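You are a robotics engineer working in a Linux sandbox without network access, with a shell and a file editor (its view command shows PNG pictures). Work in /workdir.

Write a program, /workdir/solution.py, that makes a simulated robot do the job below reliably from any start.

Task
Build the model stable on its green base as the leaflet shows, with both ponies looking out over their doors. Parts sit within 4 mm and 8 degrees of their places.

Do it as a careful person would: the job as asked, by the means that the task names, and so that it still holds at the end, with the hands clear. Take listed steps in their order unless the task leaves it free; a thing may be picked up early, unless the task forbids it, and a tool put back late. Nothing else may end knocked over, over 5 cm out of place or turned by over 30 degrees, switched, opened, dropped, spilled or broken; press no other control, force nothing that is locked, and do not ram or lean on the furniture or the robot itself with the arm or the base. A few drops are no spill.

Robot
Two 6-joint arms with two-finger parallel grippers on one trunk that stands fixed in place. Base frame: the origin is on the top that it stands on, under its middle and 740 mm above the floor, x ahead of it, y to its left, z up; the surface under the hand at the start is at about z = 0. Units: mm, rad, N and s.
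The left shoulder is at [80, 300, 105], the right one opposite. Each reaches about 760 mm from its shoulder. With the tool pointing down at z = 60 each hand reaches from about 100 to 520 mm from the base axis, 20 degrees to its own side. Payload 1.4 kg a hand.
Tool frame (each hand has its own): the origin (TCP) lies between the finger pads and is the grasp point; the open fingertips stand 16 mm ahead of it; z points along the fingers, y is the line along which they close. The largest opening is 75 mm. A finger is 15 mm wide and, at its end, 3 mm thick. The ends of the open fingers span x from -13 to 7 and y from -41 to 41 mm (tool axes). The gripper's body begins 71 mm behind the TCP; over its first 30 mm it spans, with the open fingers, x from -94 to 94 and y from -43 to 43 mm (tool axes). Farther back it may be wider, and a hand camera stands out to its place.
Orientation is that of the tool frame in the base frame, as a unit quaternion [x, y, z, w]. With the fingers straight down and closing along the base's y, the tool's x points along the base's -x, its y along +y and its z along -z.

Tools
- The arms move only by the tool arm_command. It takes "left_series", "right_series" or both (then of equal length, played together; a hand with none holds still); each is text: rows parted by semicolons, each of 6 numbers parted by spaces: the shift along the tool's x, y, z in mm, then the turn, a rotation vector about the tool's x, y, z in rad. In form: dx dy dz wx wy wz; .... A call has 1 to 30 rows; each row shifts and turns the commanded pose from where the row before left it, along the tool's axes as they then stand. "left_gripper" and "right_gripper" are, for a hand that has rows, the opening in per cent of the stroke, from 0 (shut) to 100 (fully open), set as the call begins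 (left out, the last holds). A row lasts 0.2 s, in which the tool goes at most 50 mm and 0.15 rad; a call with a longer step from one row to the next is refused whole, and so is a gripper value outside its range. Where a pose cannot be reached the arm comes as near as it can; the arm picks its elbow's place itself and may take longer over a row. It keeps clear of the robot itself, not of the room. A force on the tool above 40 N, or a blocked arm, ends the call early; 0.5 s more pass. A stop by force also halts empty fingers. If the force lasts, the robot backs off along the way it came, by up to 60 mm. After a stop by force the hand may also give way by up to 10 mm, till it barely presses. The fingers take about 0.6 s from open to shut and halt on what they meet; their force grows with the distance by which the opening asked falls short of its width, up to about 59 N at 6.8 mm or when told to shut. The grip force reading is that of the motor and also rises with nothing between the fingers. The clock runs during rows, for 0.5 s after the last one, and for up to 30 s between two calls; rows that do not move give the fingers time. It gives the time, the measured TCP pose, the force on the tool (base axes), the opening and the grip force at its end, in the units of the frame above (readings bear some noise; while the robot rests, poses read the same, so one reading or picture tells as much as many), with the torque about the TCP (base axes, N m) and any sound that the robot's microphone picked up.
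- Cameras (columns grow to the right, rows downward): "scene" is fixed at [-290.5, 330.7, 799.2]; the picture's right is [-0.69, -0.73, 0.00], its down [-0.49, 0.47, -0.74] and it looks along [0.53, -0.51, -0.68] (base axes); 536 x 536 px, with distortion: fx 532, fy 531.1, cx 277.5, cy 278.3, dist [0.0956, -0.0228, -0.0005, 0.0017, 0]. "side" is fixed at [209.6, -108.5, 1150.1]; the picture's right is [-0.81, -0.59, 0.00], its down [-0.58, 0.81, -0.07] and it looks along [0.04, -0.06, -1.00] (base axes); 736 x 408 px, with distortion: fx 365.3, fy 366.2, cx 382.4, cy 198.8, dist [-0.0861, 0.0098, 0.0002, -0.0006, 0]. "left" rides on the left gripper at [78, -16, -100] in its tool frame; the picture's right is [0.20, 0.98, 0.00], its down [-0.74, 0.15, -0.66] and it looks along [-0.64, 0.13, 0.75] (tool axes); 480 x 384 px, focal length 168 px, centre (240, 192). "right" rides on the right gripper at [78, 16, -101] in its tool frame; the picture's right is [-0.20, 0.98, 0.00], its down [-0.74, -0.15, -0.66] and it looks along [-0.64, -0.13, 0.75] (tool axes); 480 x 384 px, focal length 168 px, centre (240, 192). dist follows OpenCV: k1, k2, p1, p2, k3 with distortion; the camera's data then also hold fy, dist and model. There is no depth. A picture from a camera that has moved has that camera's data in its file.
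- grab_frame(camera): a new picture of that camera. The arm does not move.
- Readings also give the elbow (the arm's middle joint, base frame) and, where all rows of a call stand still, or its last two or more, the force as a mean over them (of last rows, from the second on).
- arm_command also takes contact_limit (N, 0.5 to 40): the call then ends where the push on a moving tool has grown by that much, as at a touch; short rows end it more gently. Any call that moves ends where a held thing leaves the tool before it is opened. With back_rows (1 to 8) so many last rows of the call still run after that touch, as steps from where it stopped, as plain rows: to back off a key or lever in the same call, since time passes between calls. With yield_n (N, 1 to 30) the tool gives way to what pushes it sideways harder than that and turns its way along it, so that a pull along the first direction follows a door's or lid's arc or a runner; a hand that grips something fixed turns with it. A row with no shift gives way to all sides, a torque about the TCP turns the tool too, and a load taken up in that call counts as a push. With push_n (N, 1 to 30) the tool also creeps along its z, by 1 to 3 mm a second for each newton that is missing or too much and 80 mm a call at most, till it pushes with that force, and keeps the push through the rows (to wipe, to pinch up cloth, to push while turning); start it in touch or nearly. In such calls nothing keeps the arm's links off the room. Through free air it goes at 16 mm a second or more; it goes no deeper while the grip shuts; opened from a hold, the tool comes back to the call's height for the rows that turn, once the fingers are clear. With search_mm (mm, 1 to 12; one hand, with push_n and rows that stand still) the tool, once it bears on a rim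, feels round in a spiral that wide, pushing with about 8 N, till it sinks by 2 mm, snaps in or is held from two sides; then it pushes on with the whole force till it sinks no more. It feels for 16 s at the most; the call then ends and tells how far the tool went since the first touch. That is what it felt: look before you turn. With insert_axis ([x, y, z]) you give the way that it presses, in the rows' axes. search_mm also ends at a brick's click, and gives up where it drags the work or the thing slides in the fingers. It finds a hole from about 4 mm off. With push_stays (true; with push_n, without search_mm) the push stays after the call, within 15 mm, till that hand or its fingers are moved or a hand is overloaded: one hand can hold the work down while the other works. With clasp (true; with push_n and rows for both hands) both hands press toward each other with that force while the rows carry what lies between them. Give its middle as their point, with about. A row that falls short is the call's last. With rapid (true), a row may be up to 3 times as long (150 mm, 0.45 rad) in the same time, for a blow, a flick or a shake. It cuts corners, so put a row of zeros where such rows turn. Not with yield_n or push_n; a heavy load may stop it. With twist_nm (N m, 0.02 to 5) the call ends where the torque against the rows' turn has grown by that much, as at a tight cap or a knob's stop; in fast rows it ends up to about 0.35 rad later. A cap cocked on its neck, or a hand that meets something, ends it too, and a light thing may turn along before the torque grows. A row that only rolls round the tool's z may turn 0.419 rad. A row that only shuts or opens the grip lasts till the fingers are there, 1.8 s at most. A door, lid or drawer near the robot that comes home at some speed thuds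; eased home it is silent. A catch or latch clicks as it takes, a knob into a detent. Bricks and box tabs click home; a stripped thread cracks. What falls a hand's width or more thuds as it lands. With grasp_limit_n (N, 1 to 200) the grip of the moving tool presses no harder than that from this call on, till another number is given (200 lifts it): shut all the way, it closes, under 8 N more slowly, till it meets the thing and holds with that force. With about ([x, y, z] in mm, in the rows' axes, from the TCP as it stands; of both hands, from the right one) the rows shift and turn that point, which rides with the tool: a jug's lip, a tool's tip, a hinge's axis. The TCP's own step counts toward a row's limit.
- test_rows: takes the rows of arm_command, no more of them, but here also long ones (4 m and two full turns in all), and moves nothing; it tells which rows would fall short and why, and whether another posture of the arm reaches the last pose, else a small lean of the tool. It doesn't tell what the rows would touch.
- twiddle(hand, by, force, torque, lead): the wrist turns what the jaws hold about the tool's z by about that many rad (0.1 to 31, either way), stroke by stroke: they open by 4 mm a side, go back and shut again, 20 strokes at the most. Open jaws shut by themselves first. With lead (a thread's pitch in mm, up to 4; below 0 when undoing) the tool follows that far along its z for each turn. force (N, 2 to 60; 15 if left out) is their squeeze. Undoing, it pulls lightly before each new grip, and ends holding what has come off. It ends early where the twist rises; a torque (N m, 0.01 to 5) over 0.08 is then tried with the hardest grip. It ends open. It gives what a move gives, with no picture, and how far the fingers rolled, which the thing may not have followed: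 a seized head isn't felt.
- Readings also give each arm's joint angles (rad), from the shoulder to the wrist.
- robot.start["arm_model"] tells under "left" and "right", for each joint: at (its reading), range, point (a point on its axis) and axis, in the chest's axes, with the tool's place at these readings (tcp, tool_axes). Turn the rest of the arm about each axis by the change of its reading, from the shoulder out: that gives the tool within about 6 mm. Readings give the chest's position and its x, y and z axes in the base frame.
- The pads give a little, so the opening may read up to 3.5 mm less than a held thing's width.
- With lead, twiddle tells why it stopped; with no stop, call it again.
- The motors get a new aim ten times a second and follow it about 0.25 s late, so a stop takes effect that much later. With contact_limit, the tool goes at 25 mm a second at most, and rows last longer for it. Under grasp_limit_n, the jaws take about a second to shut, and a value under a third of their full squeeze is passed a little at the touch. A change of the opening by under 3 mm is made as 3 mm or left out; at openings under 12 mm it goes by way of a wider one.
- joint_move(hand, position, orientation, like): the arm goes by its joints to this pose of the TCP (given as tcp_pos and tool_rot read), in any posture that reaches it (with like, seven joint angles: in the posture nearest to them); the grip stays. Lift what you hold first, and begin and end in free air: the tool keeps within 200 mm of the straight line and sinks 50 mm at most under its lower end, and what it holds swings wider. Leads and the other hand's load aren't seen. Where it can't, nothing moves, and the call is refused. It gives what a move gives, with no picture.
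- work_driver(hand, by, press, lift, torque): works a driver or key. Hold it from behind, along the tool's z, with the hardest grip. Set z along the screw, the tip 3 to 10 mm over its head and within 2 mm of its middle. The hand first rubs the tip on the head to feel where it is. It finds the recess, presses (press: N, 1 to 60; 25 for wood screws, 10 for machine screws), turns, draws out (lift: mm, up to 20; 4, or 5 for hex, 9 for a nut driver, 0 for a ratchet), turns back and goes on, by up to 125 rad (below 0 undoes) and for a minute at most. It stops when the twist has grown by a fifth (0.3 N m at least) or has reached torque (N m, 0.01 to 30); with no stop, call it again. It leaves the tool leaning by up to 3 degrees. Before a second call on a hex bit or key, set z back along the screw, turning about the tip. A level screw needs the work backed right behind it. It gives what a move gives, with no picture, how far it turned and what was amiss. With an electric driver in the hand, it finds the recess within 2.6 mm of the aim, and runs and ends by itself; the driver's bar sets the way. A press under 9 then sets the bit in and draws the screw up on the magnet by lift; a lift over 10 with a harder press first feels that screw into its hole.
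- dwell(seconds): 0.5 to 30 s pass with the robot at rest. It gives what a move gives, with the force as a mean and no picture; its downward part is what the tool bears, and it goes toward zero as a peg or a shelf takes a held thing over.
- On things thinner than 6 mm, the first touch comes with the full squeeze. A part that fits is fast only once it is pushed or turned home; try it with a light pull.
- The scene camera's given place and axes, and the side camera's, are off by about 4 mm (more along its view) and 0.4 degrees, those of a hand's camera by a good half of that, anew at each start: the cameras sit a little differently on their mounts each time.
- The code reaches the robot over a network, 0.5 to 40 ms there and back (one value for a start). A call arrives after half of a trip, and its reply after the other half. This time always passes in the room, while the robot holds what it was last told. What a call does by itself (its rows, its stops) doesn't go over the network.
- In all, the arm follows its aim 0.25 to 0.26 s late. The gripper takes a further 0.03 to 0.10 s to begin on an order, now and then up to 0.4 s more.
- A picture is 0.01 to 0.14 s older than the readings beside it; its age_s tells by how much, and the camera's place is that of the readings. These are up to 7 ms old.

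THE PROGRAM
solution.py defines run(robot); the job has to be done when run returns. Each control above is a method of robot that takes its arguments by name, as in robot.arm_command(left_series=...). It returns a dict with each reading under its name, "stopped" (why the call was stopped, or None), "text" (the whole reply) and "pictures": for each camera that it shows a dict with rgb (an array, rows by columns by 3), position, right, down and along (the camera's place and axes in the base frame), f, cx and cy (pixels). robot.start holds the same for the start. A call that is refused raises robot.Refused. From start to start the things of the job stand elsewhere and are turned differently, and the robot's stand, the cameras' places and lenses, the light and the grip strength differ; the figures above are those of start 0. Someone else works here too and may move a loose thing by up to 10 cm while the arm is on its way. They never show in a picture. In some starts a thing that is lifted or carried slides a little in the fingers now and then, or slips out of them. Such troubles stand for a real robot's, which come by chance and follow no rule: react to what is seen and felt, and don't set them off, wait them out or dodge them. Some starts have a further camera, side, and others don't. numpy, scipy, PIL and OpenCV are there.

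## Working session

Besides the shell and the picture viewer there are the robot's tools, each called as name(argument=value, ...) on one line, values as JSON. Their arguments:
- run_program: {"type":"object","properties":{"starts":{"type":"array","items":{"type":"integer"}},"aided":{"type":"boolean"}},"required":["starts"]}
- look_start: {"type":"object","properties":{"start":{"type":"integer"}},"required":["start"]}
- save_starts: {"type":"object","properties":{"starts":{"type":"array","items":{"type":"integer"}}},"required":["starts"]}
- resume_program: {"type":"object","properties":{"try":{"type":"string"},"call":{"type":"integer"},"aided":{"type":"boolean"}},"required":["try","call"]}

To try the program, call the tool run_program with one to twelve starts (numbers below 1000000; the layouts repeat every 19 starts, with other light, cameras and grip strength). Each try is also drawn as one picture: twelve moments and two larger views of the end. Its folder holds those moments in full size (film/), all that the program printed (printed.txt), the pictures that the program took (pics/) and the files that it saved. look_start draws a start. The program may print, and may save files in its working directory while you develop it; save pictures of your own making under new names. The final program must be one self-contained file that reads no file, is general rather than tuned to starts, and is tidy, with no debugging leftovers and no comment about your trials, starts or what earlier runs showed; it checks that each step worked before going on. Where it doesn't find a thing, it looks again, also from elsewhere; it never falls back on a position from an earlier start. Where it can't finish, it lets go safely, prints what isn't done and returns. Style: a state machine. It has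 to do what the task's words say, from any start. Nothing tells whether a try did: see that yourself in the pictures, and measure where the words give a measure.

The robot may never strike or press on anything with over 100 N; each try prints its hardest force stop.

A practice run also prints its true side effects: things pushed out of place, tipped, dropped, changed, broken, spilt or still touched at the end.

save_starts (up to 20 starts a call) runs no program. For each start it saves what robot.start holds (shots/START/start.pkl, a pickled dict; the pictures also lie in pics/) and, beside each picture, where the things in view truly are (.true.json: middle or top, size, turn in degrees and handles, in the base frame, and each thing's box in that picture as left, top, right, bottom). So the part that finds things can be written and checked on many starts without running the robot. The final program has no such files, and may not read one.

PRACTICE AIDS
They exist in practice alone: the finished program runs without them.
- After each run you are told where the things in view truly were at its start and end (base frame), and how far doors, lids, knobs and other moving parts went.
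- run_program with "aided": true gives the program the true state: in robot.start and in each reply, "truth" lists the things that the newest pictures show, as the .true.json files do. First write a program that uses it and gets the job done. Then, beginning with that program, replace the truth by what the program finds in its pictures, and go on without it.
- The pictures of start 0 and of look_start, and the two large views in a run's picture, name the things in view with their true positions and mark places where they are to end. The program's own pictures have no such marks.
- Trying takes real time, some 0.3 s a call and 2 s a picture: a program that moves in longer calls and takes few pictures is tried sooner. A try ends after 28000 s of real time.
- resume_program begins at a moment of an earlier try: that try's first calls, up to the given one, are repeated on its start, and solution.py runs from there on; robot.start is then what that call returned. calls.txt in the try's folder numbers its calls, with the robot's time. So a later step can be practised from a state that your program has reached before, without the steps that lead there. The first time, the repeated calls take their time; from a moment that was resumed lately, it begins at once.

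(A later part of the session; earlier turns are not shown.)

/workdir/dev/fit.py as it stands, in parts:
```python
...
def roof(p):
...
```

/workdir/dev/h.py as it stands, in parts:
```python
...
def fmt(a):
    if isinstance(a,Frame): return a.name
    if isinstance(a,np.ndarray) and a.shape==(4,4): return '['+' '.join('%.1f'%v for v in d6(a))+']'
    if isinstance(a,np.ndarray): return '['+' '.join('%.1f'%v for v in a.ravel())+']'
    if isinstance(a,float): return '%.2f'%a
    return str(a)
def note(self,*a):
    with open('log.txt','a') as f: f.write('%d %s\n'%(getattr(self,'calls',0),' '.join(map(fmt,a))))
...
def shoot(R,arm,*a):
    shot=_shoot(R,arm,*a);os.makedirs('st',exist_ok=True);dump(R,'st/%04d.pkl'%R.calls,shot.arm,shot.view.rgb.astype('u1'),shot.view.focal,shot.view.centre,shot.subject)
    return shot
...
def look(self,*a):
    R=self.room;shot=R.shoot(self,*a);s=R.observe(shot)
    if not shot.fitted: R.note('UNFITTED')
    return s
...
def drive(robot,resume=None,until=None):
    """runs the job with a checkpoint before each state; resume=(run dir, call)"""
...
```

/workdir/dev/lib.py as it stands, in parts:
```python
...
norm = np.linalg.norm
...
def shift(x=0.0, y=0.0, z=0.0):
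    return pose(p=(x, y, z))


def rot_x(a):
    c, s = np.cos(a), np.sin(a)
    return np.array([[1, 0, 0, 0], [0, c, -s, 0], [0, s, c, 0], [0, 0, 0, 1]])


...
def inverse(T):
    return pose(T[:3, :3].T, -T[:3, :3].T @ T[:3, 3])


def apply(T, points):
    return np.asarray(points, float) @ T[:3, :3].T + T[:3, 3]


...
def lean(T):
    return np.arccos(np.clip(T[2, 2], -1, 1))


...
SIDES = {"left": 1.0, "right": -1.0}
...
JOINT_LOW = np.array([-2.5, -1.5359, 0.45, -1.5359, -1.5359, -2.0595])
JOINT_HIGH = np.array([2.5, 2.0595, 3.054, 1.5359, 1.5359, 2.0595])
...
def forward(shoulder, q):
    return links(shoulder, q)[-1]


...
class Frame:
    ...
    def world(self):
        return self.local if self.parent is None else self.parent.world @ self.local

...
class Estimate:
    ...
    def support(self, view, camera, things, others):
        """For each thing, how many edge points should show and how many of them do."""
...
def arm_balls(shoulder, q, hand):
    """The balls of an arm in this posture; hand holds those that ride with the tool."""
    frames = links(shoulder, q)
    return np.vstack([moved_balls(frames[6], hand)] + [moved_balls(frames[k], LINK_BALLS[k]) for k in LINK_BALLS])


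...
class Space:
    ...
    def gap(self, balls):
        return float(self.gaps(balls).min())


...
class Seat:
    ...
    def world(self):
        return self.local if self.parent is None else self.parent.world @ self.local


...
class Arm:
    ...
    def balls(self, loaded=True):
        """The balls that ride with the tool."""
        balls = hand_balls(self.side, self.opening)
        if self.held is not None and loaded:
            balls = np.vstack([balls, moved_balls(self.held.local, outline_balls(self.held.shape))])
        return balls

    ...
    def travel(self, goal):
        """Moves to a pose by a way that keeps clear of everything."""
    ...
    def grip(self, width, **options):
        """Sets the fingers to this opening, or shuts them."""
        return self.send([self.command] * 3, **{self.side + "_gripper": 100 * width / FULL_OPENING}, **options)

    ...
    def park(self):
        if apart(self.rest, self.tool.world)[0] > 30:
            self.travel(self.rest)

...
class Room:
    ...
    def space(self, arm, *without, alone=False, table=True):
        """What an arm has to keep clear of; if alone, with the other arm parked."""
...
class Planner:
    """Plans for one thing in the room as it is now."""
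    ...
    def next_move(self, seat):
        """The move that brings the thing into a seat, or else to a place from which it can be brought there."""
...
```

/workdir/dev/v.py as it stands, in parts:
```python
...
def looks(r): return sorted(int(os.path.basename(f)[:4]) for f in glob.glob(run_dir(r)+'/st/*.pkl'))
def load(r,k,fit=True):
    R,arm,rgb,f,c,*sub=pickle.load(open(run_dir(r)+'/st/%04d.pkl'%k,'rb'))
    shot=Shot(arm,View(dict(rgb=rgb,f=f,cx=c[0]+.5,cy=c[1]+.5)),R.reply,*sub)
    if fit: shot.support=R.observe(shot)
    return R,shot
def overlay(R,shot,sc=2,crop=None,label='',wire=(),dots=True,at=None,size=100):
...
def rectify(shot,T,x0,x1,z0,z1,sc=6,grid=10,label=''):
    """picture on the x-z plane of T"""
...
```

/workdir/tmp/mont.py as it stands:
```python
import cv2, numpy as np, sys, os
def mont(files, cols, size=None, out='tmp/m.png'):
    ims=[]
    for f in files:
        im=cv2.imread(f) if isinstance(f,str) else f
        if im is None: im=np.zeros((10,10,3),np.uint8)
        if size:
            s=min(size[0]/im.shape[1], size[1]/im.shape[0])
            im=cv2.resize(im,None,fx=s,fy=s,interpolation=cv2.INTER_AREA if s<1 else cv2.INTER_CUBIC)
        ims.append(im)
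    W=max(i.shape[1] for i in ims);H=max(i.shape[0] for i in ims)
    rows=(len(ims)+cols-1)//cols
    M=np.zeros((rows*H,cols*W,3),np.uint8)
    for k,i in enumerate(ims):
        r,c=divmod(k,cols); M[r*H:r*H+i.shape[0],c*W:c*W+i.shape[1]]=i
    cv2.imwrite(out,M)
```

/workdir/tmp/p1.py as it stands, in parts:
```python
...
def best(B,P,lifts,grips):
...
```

View /workdir/runs/021_start4/film.png

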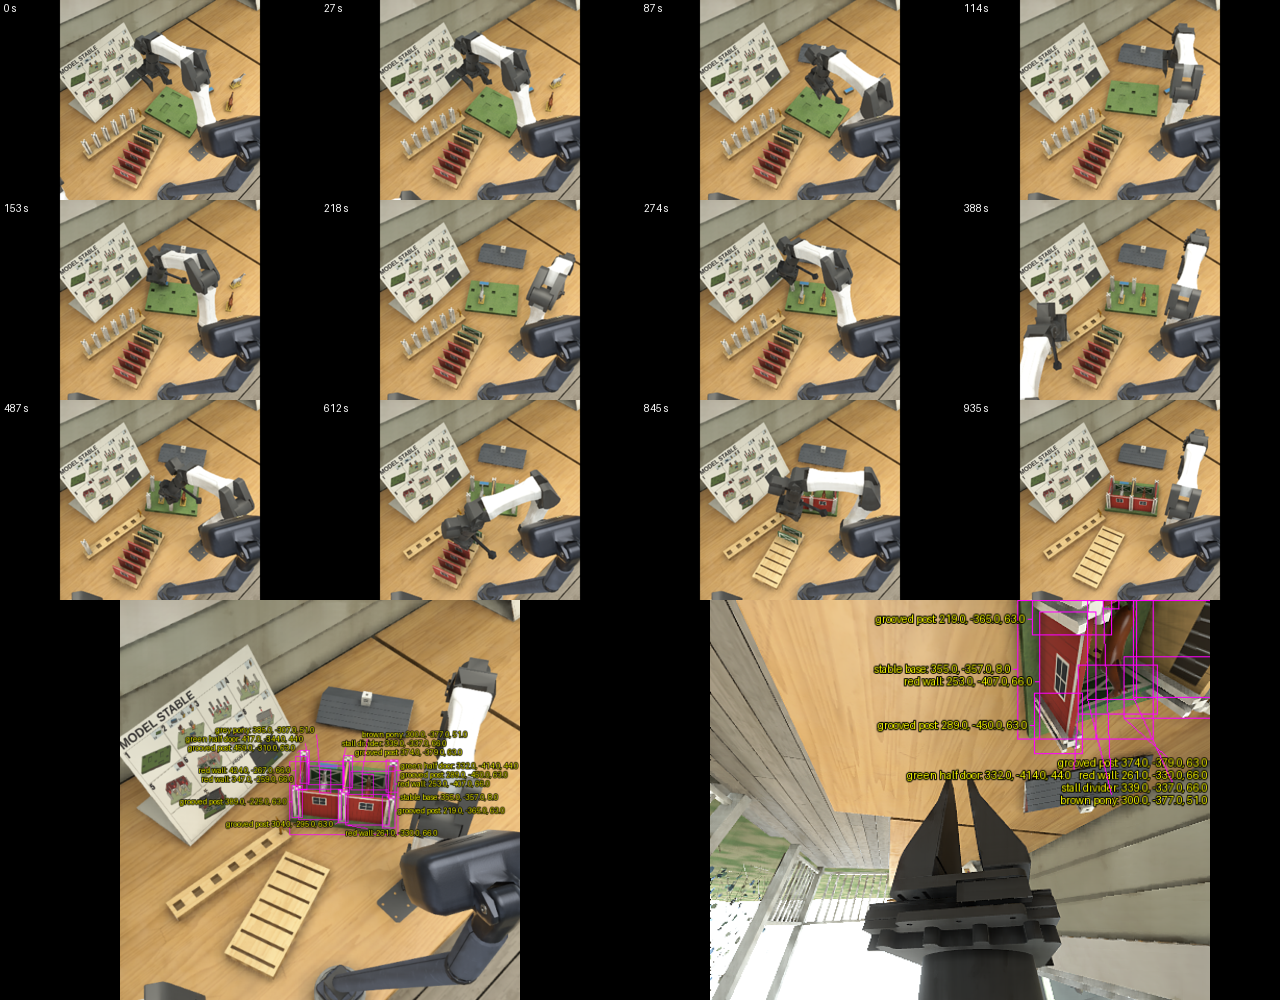

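```bash
cd /workdir
ls -t runs/021_start4/ck* | head -3; ls -t runs/021_start2/ck* | head -3; ls tmp/*.png | head -50; grep -n "" runs/021_start4/calls.txt | tail -3 | cut -c1-200; sed -n '/^586/,$p' runs/021_start4/log.txt | cut -c1-150 | head -50
```

```text
runs/021_start4/ck669_930.3.pkl
runs/021_start4/ck645_901.7.pkl
runs/021_start4/ck632_890.9.pkl
runs/021_start2/ck671_915.5.pkl
runs/021_start2/ck650_889.7.pkl
runs/021_start2/ck637_878.8.pkl
tmp/m1.png
tmp/m2.png
668:668 930.3 s arm_command
669:669 930.3 s grab_frame
670:670 935.4 s arm_command
586 inspect door 53 36
586 ===== door [55.0 -30.0] right True [-8.9 0.0 66.5 -0.0 -163.0 -0.0] 5.43
586 > pick
591 take door [-0.4 0.8 -0.1 -0.2 0.2 -0.1]
593 take door [0.9 -1.0 -0.2 0.3 -0.1 0.0]
595 take door [0.9 -1.4 -0.2 -0.0 -0.1 0.1]
597 opening 3.8
599 in hand door [-1.1 -0.1 -0.1 -0.0 0.2 -0.1] 43 30 opening 3.8
599 > place
599 signs [-1.0 0.0]
603 refit door 0.59 0.58
603 hold [-9.8 -0.1 66.5 -0.2 -162.8 -0.0]
605 hover [2.2 -2.2 4.7 -2.1] [-0.3 -3.9 0.1]
607 hover [1.0 1.2 3.6 0.6] [0.5 -3.9 -0.3]
609 hover [1.0 -0.9 3.7 -1.4] [-0.0 -3.7 -0.3]
611 hover [4.2 -0.5 5.0 -0.5] [0.0 -4.4 0.0]
613 hover [2.8 -1.7 7.1 -1.7] [-0.4 -4.1 -0.0]
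615 dip [3.7 0.4 -4.3 0.8] [-0.2 -4.1 0.2]
617 push [-1.1 0.6 -4.7 0.9] [0.1 -3.9 0.2]
619 righted [-1.4 0.8 -9.9 0.9] [0.1 0.2 0.1]
621 lower [-1.2 0.8 -40.8 0.7] [0.3 0.3 -0.1]
623 lower [-0.5 0.5 -75.5 0.4] [0.1 0.1 -0.1]
625 lower [1.2 0.5 -105.2 -0.5] [-0.3 -0.4 -0.6]
629 left door [0.0 -0.0 0.0 0.0 0.0 0.0] 19 6
629 > choose
632 inspect door 46 34
632 ===== door [-55.0 -30.0] right True [-8.9 0.0 66.5 -0.0 -163.0 -0.0] 5.51
632 > pick
637 take door [1.4 0.1 -0.2 0.3 0.3 -0.3]
639 take door [0.0 2.0 -0.3 -0.0 0.1 -0.2]
641 take door [0.2 -0.8 -1.0 0.2 0.0 0.0]
643 opening 3.8
645 in hand door [-0.2 -0.1 0.9 -0.1 0.1 -0.1] 45 28 opening 3.8
645 > place
645 signs [-1.0 0.0]
649 refit door 0.43 0.43
649 hold [-9.0 -0.0 67.5 -0.1 -163.0 0.0]
651 hover [1.3 0.9 3.7 0.6] [0.1 -3.8 -0.2]
653 hover [1.9 0.5 4.7 0.8] [0.1 -4.0 0.2]
655 dip [2.0 0.4 -4.1 0.1] [0.1 -4.3 -0.2]
657 push [-4.7 1.3 -4.2 0.8] [0.3 -3.9 -0.3]
659 righted [-1.6 0.9 -10.5 0.8] [-0.0 1.1 -0.0]
661 lower [-2.0 1.3 -41.8 1.5] [0.4 -0.1 0.1]
663 lower [-1.7 0.8 -74.1 -0.0] [-0.3 -0.0 -0.5]
665 lower [0.7 0.6 -105.3 0.8] [-0.6 -0.2 0.2]
669 left door [-0.0 0.1 -0.0 -0.1 0.0 0.2] 18 12
669 > choose
```

```bash
cd /workdir; cat > solution.py <<'E'
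import sys; sys.path.insert(0,'/workdir/dev')
from h import *
def run(robot):
    job=drive(robot,until=lambda j,s:s=='place')
    R=job.room;A=job.move.arm;B=[a for a in R.arms if a is not A][0]
    rng=np.random.default_rng(1)
    # hold the roof up, underside toward the other arm
    sp=R.space(A,A.held);hand=A.balls();best=None
    for _ in range(6000):
        q=rng.uniform(JOINT_LOW+.15,JOINT_HIGH-.15);q[0]=SIDES[A.side]*-rng.uniform(.3,1.2)
        W=forward(A.tool.shoulder,q)@A.held.local
        if not(140<W[2,3]<260 and 200<W[0,3]<400 and abs(W[1,3])<120) or lean(W)>0.7: continue
        if sp.gap(arm_balls(A.tool.shoulder,q,hand))<40: continue
        s=-W[:3,2]@[0,SIDES[B.side],0]
        if best is None or s>best[0]: best=s,q
    A.travel(forward(A.tool.shoulder,best[1]));A.look();R.note('roof',A.held.world)
    for k in range(3):
        W=A.held.world;sp=R.space(B);hand=B.balls();best=None
        for _ in range(30000):
            q=rng.uniform(JOINT_LOW+.1,JOINT_HIGH-.1);q[0]=SIDES[B.side]*-rng.uniform(-.3,1.6)
            C=forward(B.tool.shoulder,q)@B.camera.local
            p=apply(inverse(C),W[:3,3]);c=apply(inverse(W),C[:3,3])
            if p[2]<100 or c[2]>-30 or p[1]/p[2]>0.0 or p[1]/p[2]<-.6 or abs(p[0]/p[2])>.5: continue
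            s=norm(c)+c[2]*(1,.6,.3)[k]
            if (best is None or s<best[0]) and sp.gap(arm_balls(B.tool.shoulder,q,hand))>20: best=s,q,c
        R.note('view',best[2]);B.travel(forward(B.tool.shoulder,best[1]));R.shoot(B)
    B.park()
    job.run(job.place)
E
./r - <<'E'
from v import *
R,job,name=pickle.load(open('/workdir/runs/021_start4/ck669_930.3.pkl','rb'))
m=Planner(R,R.roof).next_move(R.steps[-2][0]);print(m.arm.side,m.seat is R.steps[-2][0],fmt(inverse(m.grip.pose)),m.cost)
R,job,name=pickle.load(open('/workdir/runs/021_start2/ck671_915.5.pkl','rb'))
m=Planner(R,R.roof).next_move(R.steps[-2][0]);print(m.arm.side,m.seat is R.steps[-2][0],fmt(inverse(m.grip.pose)),m.cost)
E
```

```text
right True [38.2 0.0 52.6 106.7 -106.7 -34.7] 4.146899535057964
left True [29.6 0.0 55.6 -0.0 -152.0 -0.0] 1.7287601036838034
```

resume_program(try="021_start4", call=669)

```text
start 4: the program crashed; ended at 1068 s after 128 calls; force stops 0; side effects: st roof is still touched; picture: runs/022_start4/film.png
truly, at the start (base frame, mm): stable base middle [282.0, -316.0, 8.0], turned 13.0 degrees; grooved post middle [377.0, 129.0, 64.0], turned -91.0 degrees; grooved post middle [376.0, 81.0, 64.0], turned -91.0 degrees; grooved post middle [375.0, 33.0, 64.0], turned -91.0 degrees; grooved post middle [375.0, -15.0, 64.0], turned -91.0 degrees; grooved post middle [374.0, -63.0, 64.0], turned -91.0 degrees; grooved post middle [373.0, -111.0, 64.0], turned -91.0 degrees; red wall middle [176.0, 81.0, 55.0], turned 22.0 degrees; red wall middle [190.0, 45.0, 55.0], turned 22.0 degrees; red wall middle [205.0, 9.0, 55.0], turned 22.0 degrees; red wall middle [220.0, -27.0, 55.0], turned 22.0 degrees; stall divider middle [234.0, -63.0, 55.0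], turned 22.0 degrees; green half door middle [249.0, -99.0, 33.0], turned 22.0 degrees; green half door middle [264.0, -135.0, 33.0], turned 22.0 degrees; brown pony middle [128.0, -533.0, 39.0], turned -57.0 degrees; grey pony middle [189.0, -669.0, 39.0], turned -105.0 degrees
truly, at the end (base frame, mm): stable base middle [355.0, -357.0, 8.0], turned 40.0 degrees; grooved post middle [219.0, -366.0, 63.0], turned -141.0 degrees; grooved post middle [304.0, -295.0, 63.0], turned -140.0 degrees; grooved post middle [289.0, -450.0, 63.0], turned 130.0 degrees; grooved post middle [374.0, -380.0, 63.0], turned 130.0 degrees; grooved post middle [389.0, -225.0, 63.0], turned -141.0 degrees; grooved post middle [459.0, -309.0, 63.0], turned -140.0 degrees; red wall middle [261.0, -330.0, 66.0], turned 40.0 degrees; red wall middle [254.0, -408.0, 66.0], turned -50.0 degrees; red wall middle [345.0, -260.0, 66.0], turned 39.0 degrees; red wall middle [424.0, -267.0, 66.0], turned -51.0 degrees; stall divider middle [339.0, -337.0, 66.0], turned -50.0 degrees; green half door middle [332.0, -415.0, 44.0], turned 40.0 degrees; green half door middle [415.0, -345.0, 44.0], turned 40.0 degrees; brown pony middle [300.0, -377.0, 51.0], turned -51.0 degrees; grey pony middle [385.0, -307.0, 51.0], turned -50.0 degrees
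Traceback (most recent call last):
  File "solution.py", line 28, in run
    job.run(job.place)
    ~~~~~~~^^^^^^^^^^^
  File "/workdir/dev/lib.py", line 1901, in run
    state = state()
  File "/workdir/dev/lib.py", line 1948, in place
    Insertion(move.arm, move.seat, move.turn).run()
    ~~~~~~~~~~~~~~~~~~~~~~~~~~~~~~~~~~~~~~~~~~~~~^^
  File "/workdir/dev/lib.py", line 1887, in run
    raise Trouble(f"the {self.thing.name} does not go in")
lib.Trouble: the roof does not go in
```

```bash
cd /workdir; head -50 runs/022_start4/log.txt | cut -c1-150; ls runs/022_start4/pics | head -20; ./r - <<'E'
from v import *
ks=looks('022');ims=[]
for k in ks[:14]:
    R,shot=load('022',k,False)
    if shot.arm.side=='left': ims.append(overlay(R,shot,sc=2,dots=False,label=k,crop=(80,0,320,240)))
mont(ims,2)
E
```

```text
669 > choose
671 inspect roof 189 155
671 ===== roof [0.0 25.0] right True [45.2 0.0 46.8 101.5 -101.5 -41.0] 4.19
671 > pick
676 take roof [-1.7 0.6 -0.3 -0.0 -0.5 0.5]
678 take roof [7.0 -0.5 2.5 0.1 0.8 -0.4]
680 take roof [-0.4 0.9 -2.6 0.0 0.2 -0.3]
682 opening 25.5
684 in hand roof [-1.2 0.2 1.4 0.2 -0.9 0.4] 166 159 opening 25.5
684 > place
688 roof [362.8 -46.9 159.4 33.5 -8.6 -31.1]
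688 view [-109.4 94.2 -197.6]
691 view [-40.5 129.7 -191.0]
693 view [-71.4 118.5 -160.9]
696 signs [1.0 1.0]
698 refit roof 0.85 0.86
698 hold [43.2 0.3 48.9 102.5 -101.7 -40.4]
700 hover [1.4 5.8 3.6 -5.2] [-3.0 0.7 -0.1]
702 hover [3.4 5.8 3.8 -5.8] [-2.9 1.1 0.1]
704 dip [1.3 1.8 3.1 0.6] [-1.4 1.0 -0.5]
706 push [-5.1 -0.8 0.6 2.7] [-1.8 0.5 -0.4]
706 RETRY
706 failed [-5.1 -0.8 0.6 2.7] [-1.8 0.5 -0.4]
708 refit roof 0.77 0.76
708 hold [43.3 0.4 48.8 102.4 -101.7 -40.4]
710 hover [5.8 5.1 2.8 -6.8] [-3.2 1.0 0.5]
712 dip [3.5 2.5 0.0 0.2] [-1.6 1.7 -0.6]
714 push [-5.9 1.6 -0.4 0.6] [-2.1 0.7 -0.5]
714 RETRY
714 failed [-5.9 1.6 -0.4 0.6] [-2.1 0.7 -0.5]
716 refit roof 0.81 0.81
716 hold [43.3 0.4 48.8 102.4 -101.7 -40.4]
718 hover [2.8 5.8 3.7 -5.5] [-2.7 0.7 -0.0]
720 dip [2.5 -0.2 2.4 -1.3] [-1.3 1.2 0.4]
722 push [-4.8 -3.0 0.1 7.4] [-1.2 0.6 -1.0]
722 RETRY
722 failed [-4.8 -3.0 0.1 7.4] [-1.2 0.6 -1.0]
724 refit roof 0.77 0.77
724 hold [43.3 0.4 48.8 102.4 -101.7 -40.4]
726 hover [1.5 5.9 4.6 -7.9] [-3.0 0.4 0.5]
728 hover [1.6 5.3 4.9 -3.5] [-2.6 1.0 -0.4]
730 hover [5.1 6.3 4.0 -6.4] [-2.9 1.4 0.1]
732 dip [2.0 -0.7 3.0 1.6] [-0.7 1.2 -0.2]
734 push [-6.9 -4.7 0.0 8.1] [-0.9 0.5 -0.8]
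734 RETRY
734 failed [-6.9 -4.7 0.0 8.1] [-0.9 0.5 -0.8]
736 refit roof 0.75 0.75
736 hold [43.3 0.4 48.8 102.4 -101.7 -40.4]
738 hover [1.8 5.9 3.5 -6.2] [-3.0 0.7 0.1]
740 hover [1.5 4.6 5.0 -2.3] [-2.4 0.9 -0.5]
719_right.json
719_right.png
721_right.json
721_right.png
725_right.json
725_right.png
727_right.json
727_right.png
729_right.json
729_right.png
731_right.json
731_right.png
735_right.json
735_right.png
739_right.json
739_right.png
742_left.json
742_left.png
744_left.json
744_left.png
```

View /workdir/tmp/m.png

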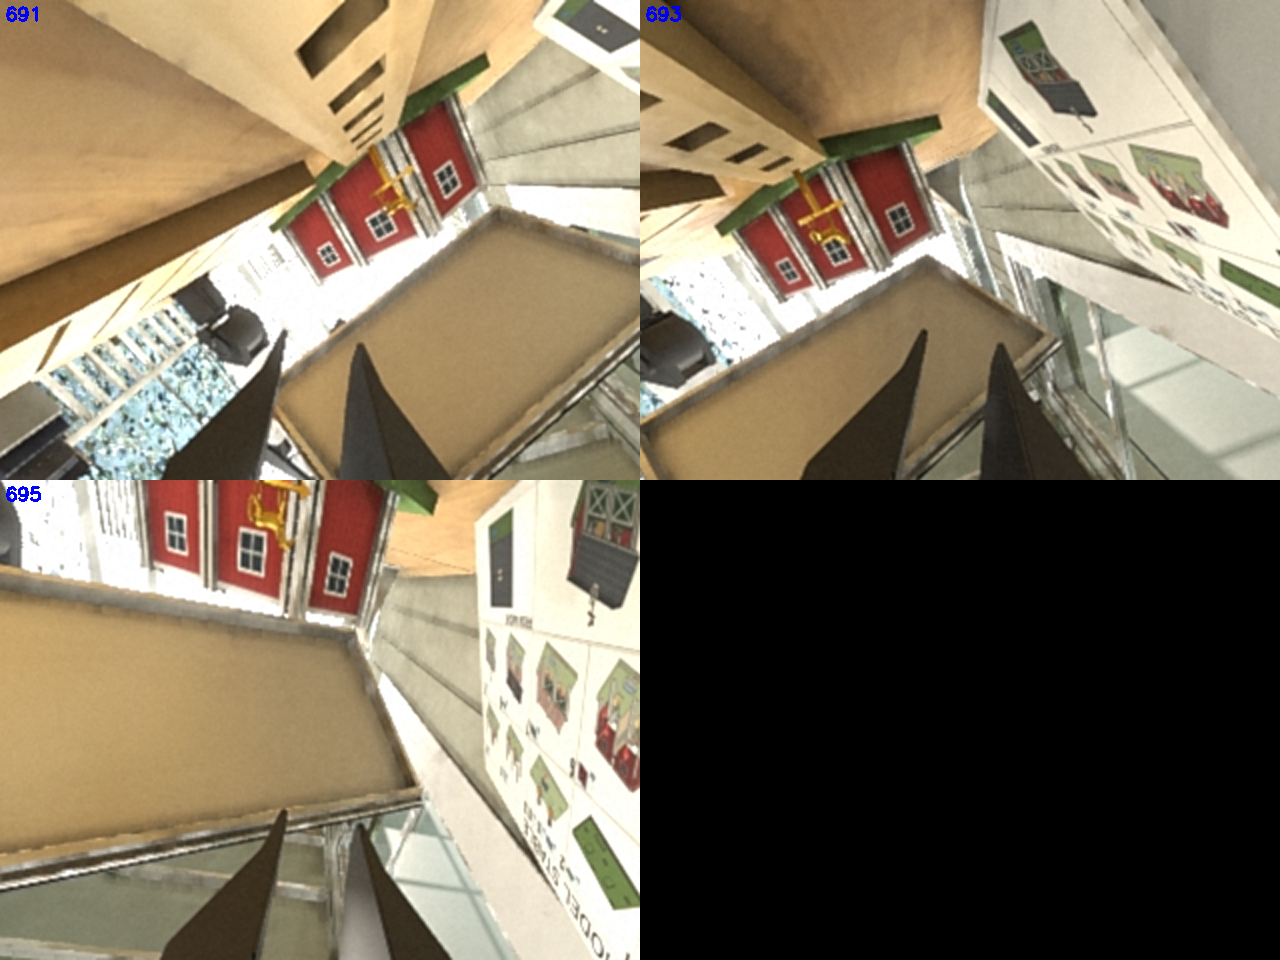

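```bash
cd /workdir; ./r - <<'E'
from v import *
ims=[]
for k in (691,693,695):
    R,shot=load('022',k,True)
    print(k,shot.fitted,shot.support[R.roof])
    T=R.roof.world@rot_x(-np.pi/2)  # x-z plane of T = x-y plane of roof
    ims.append(rectify(shot,T,-140,140,-90,90,sc=3,grid=20,label=k))
R,shot=load('022',695,True)
ims.append(overlay(R,shot,sc=3,crop=(60,30,280,180),wire=[R.roof],dots=False))
mont(ims,2)
E
```

```text
691 True (np.int64(0), np.int64(0))
693 True (np.int64(0), np.int64(0))
695 True (np.int64(0), np.int64(0))
```

View /workdir/tmp/m.png

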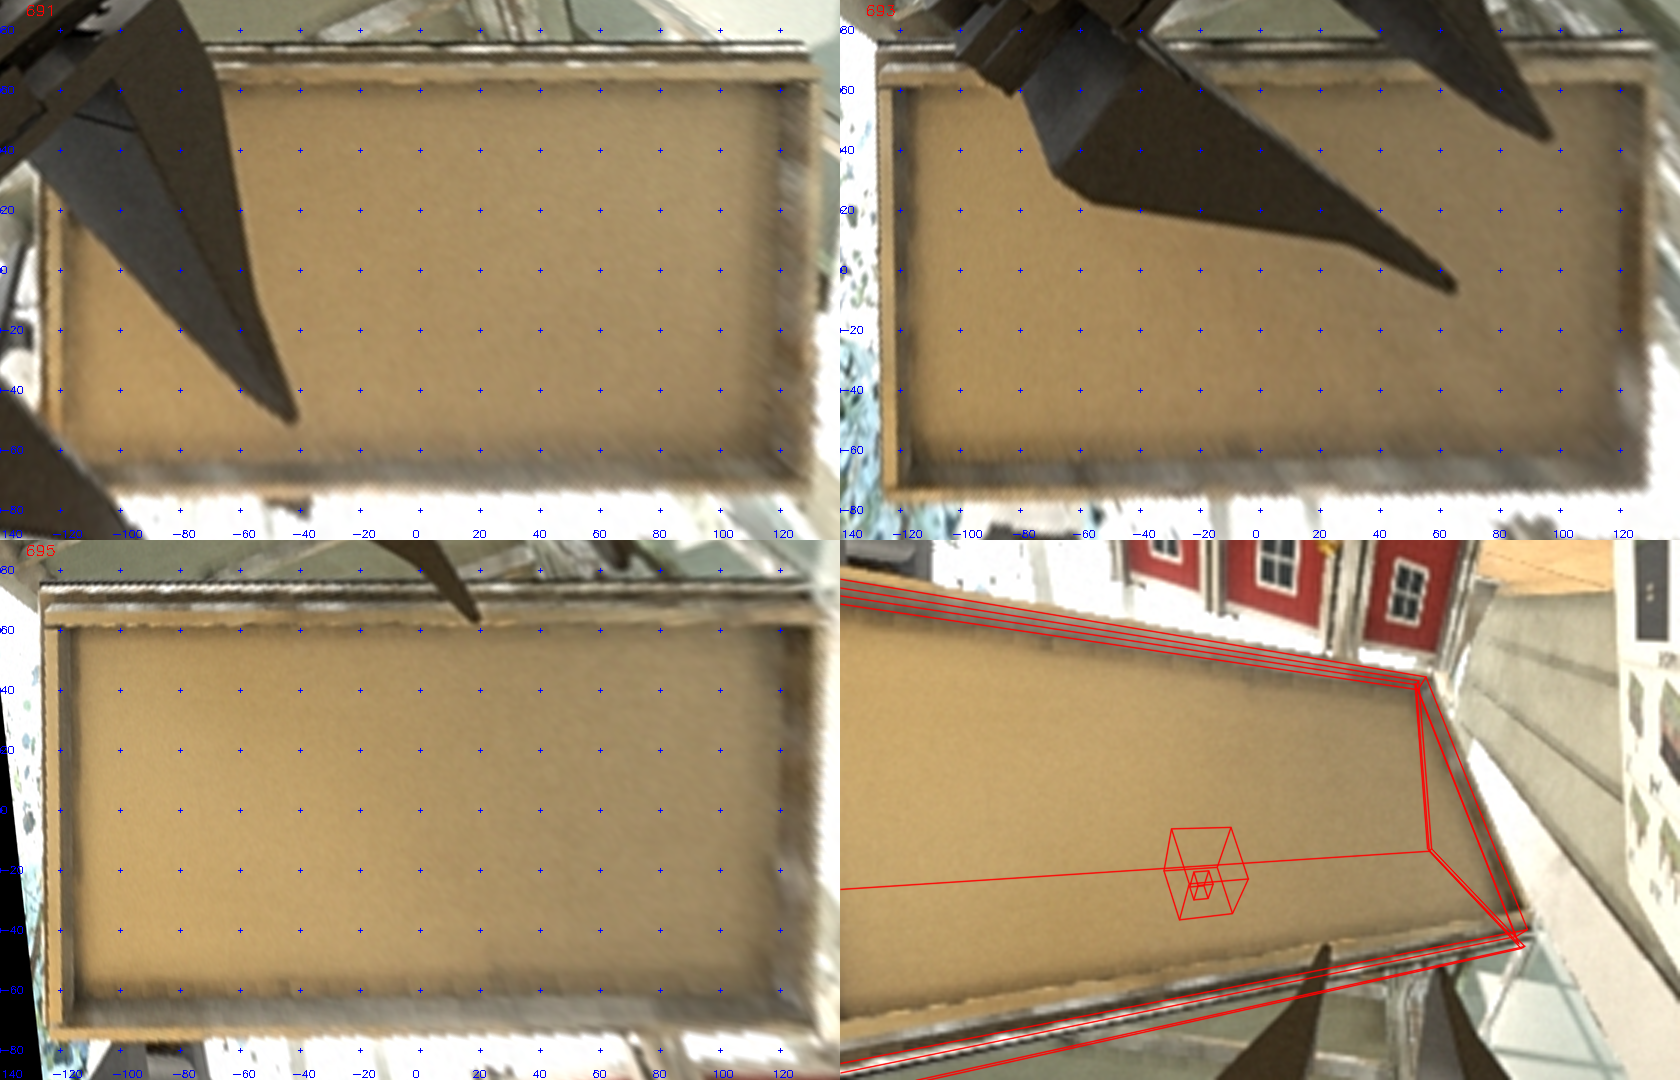

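```bash
cd /workdir; ./r - <<'E'
from v import *
ims=[]
for k in (676,678,680,684):
    R,shot=load('022',k,True)
    at=apply(R.roof.world,(0,0,72))
    ims.append(overlay(R,shot,sc=8,at=at,size=70,dots=False,label=k))
for k in (676,680):
    R,shot=load('022',k,True)
    ims.append(rectify(shot,R.roof.world@shift(z=72)@rot_x(-np.pi/2),-20,20,-20,20,sc=14,grid=5,label=k))
mont(ims,3)
E
```

```text
(no output)
```

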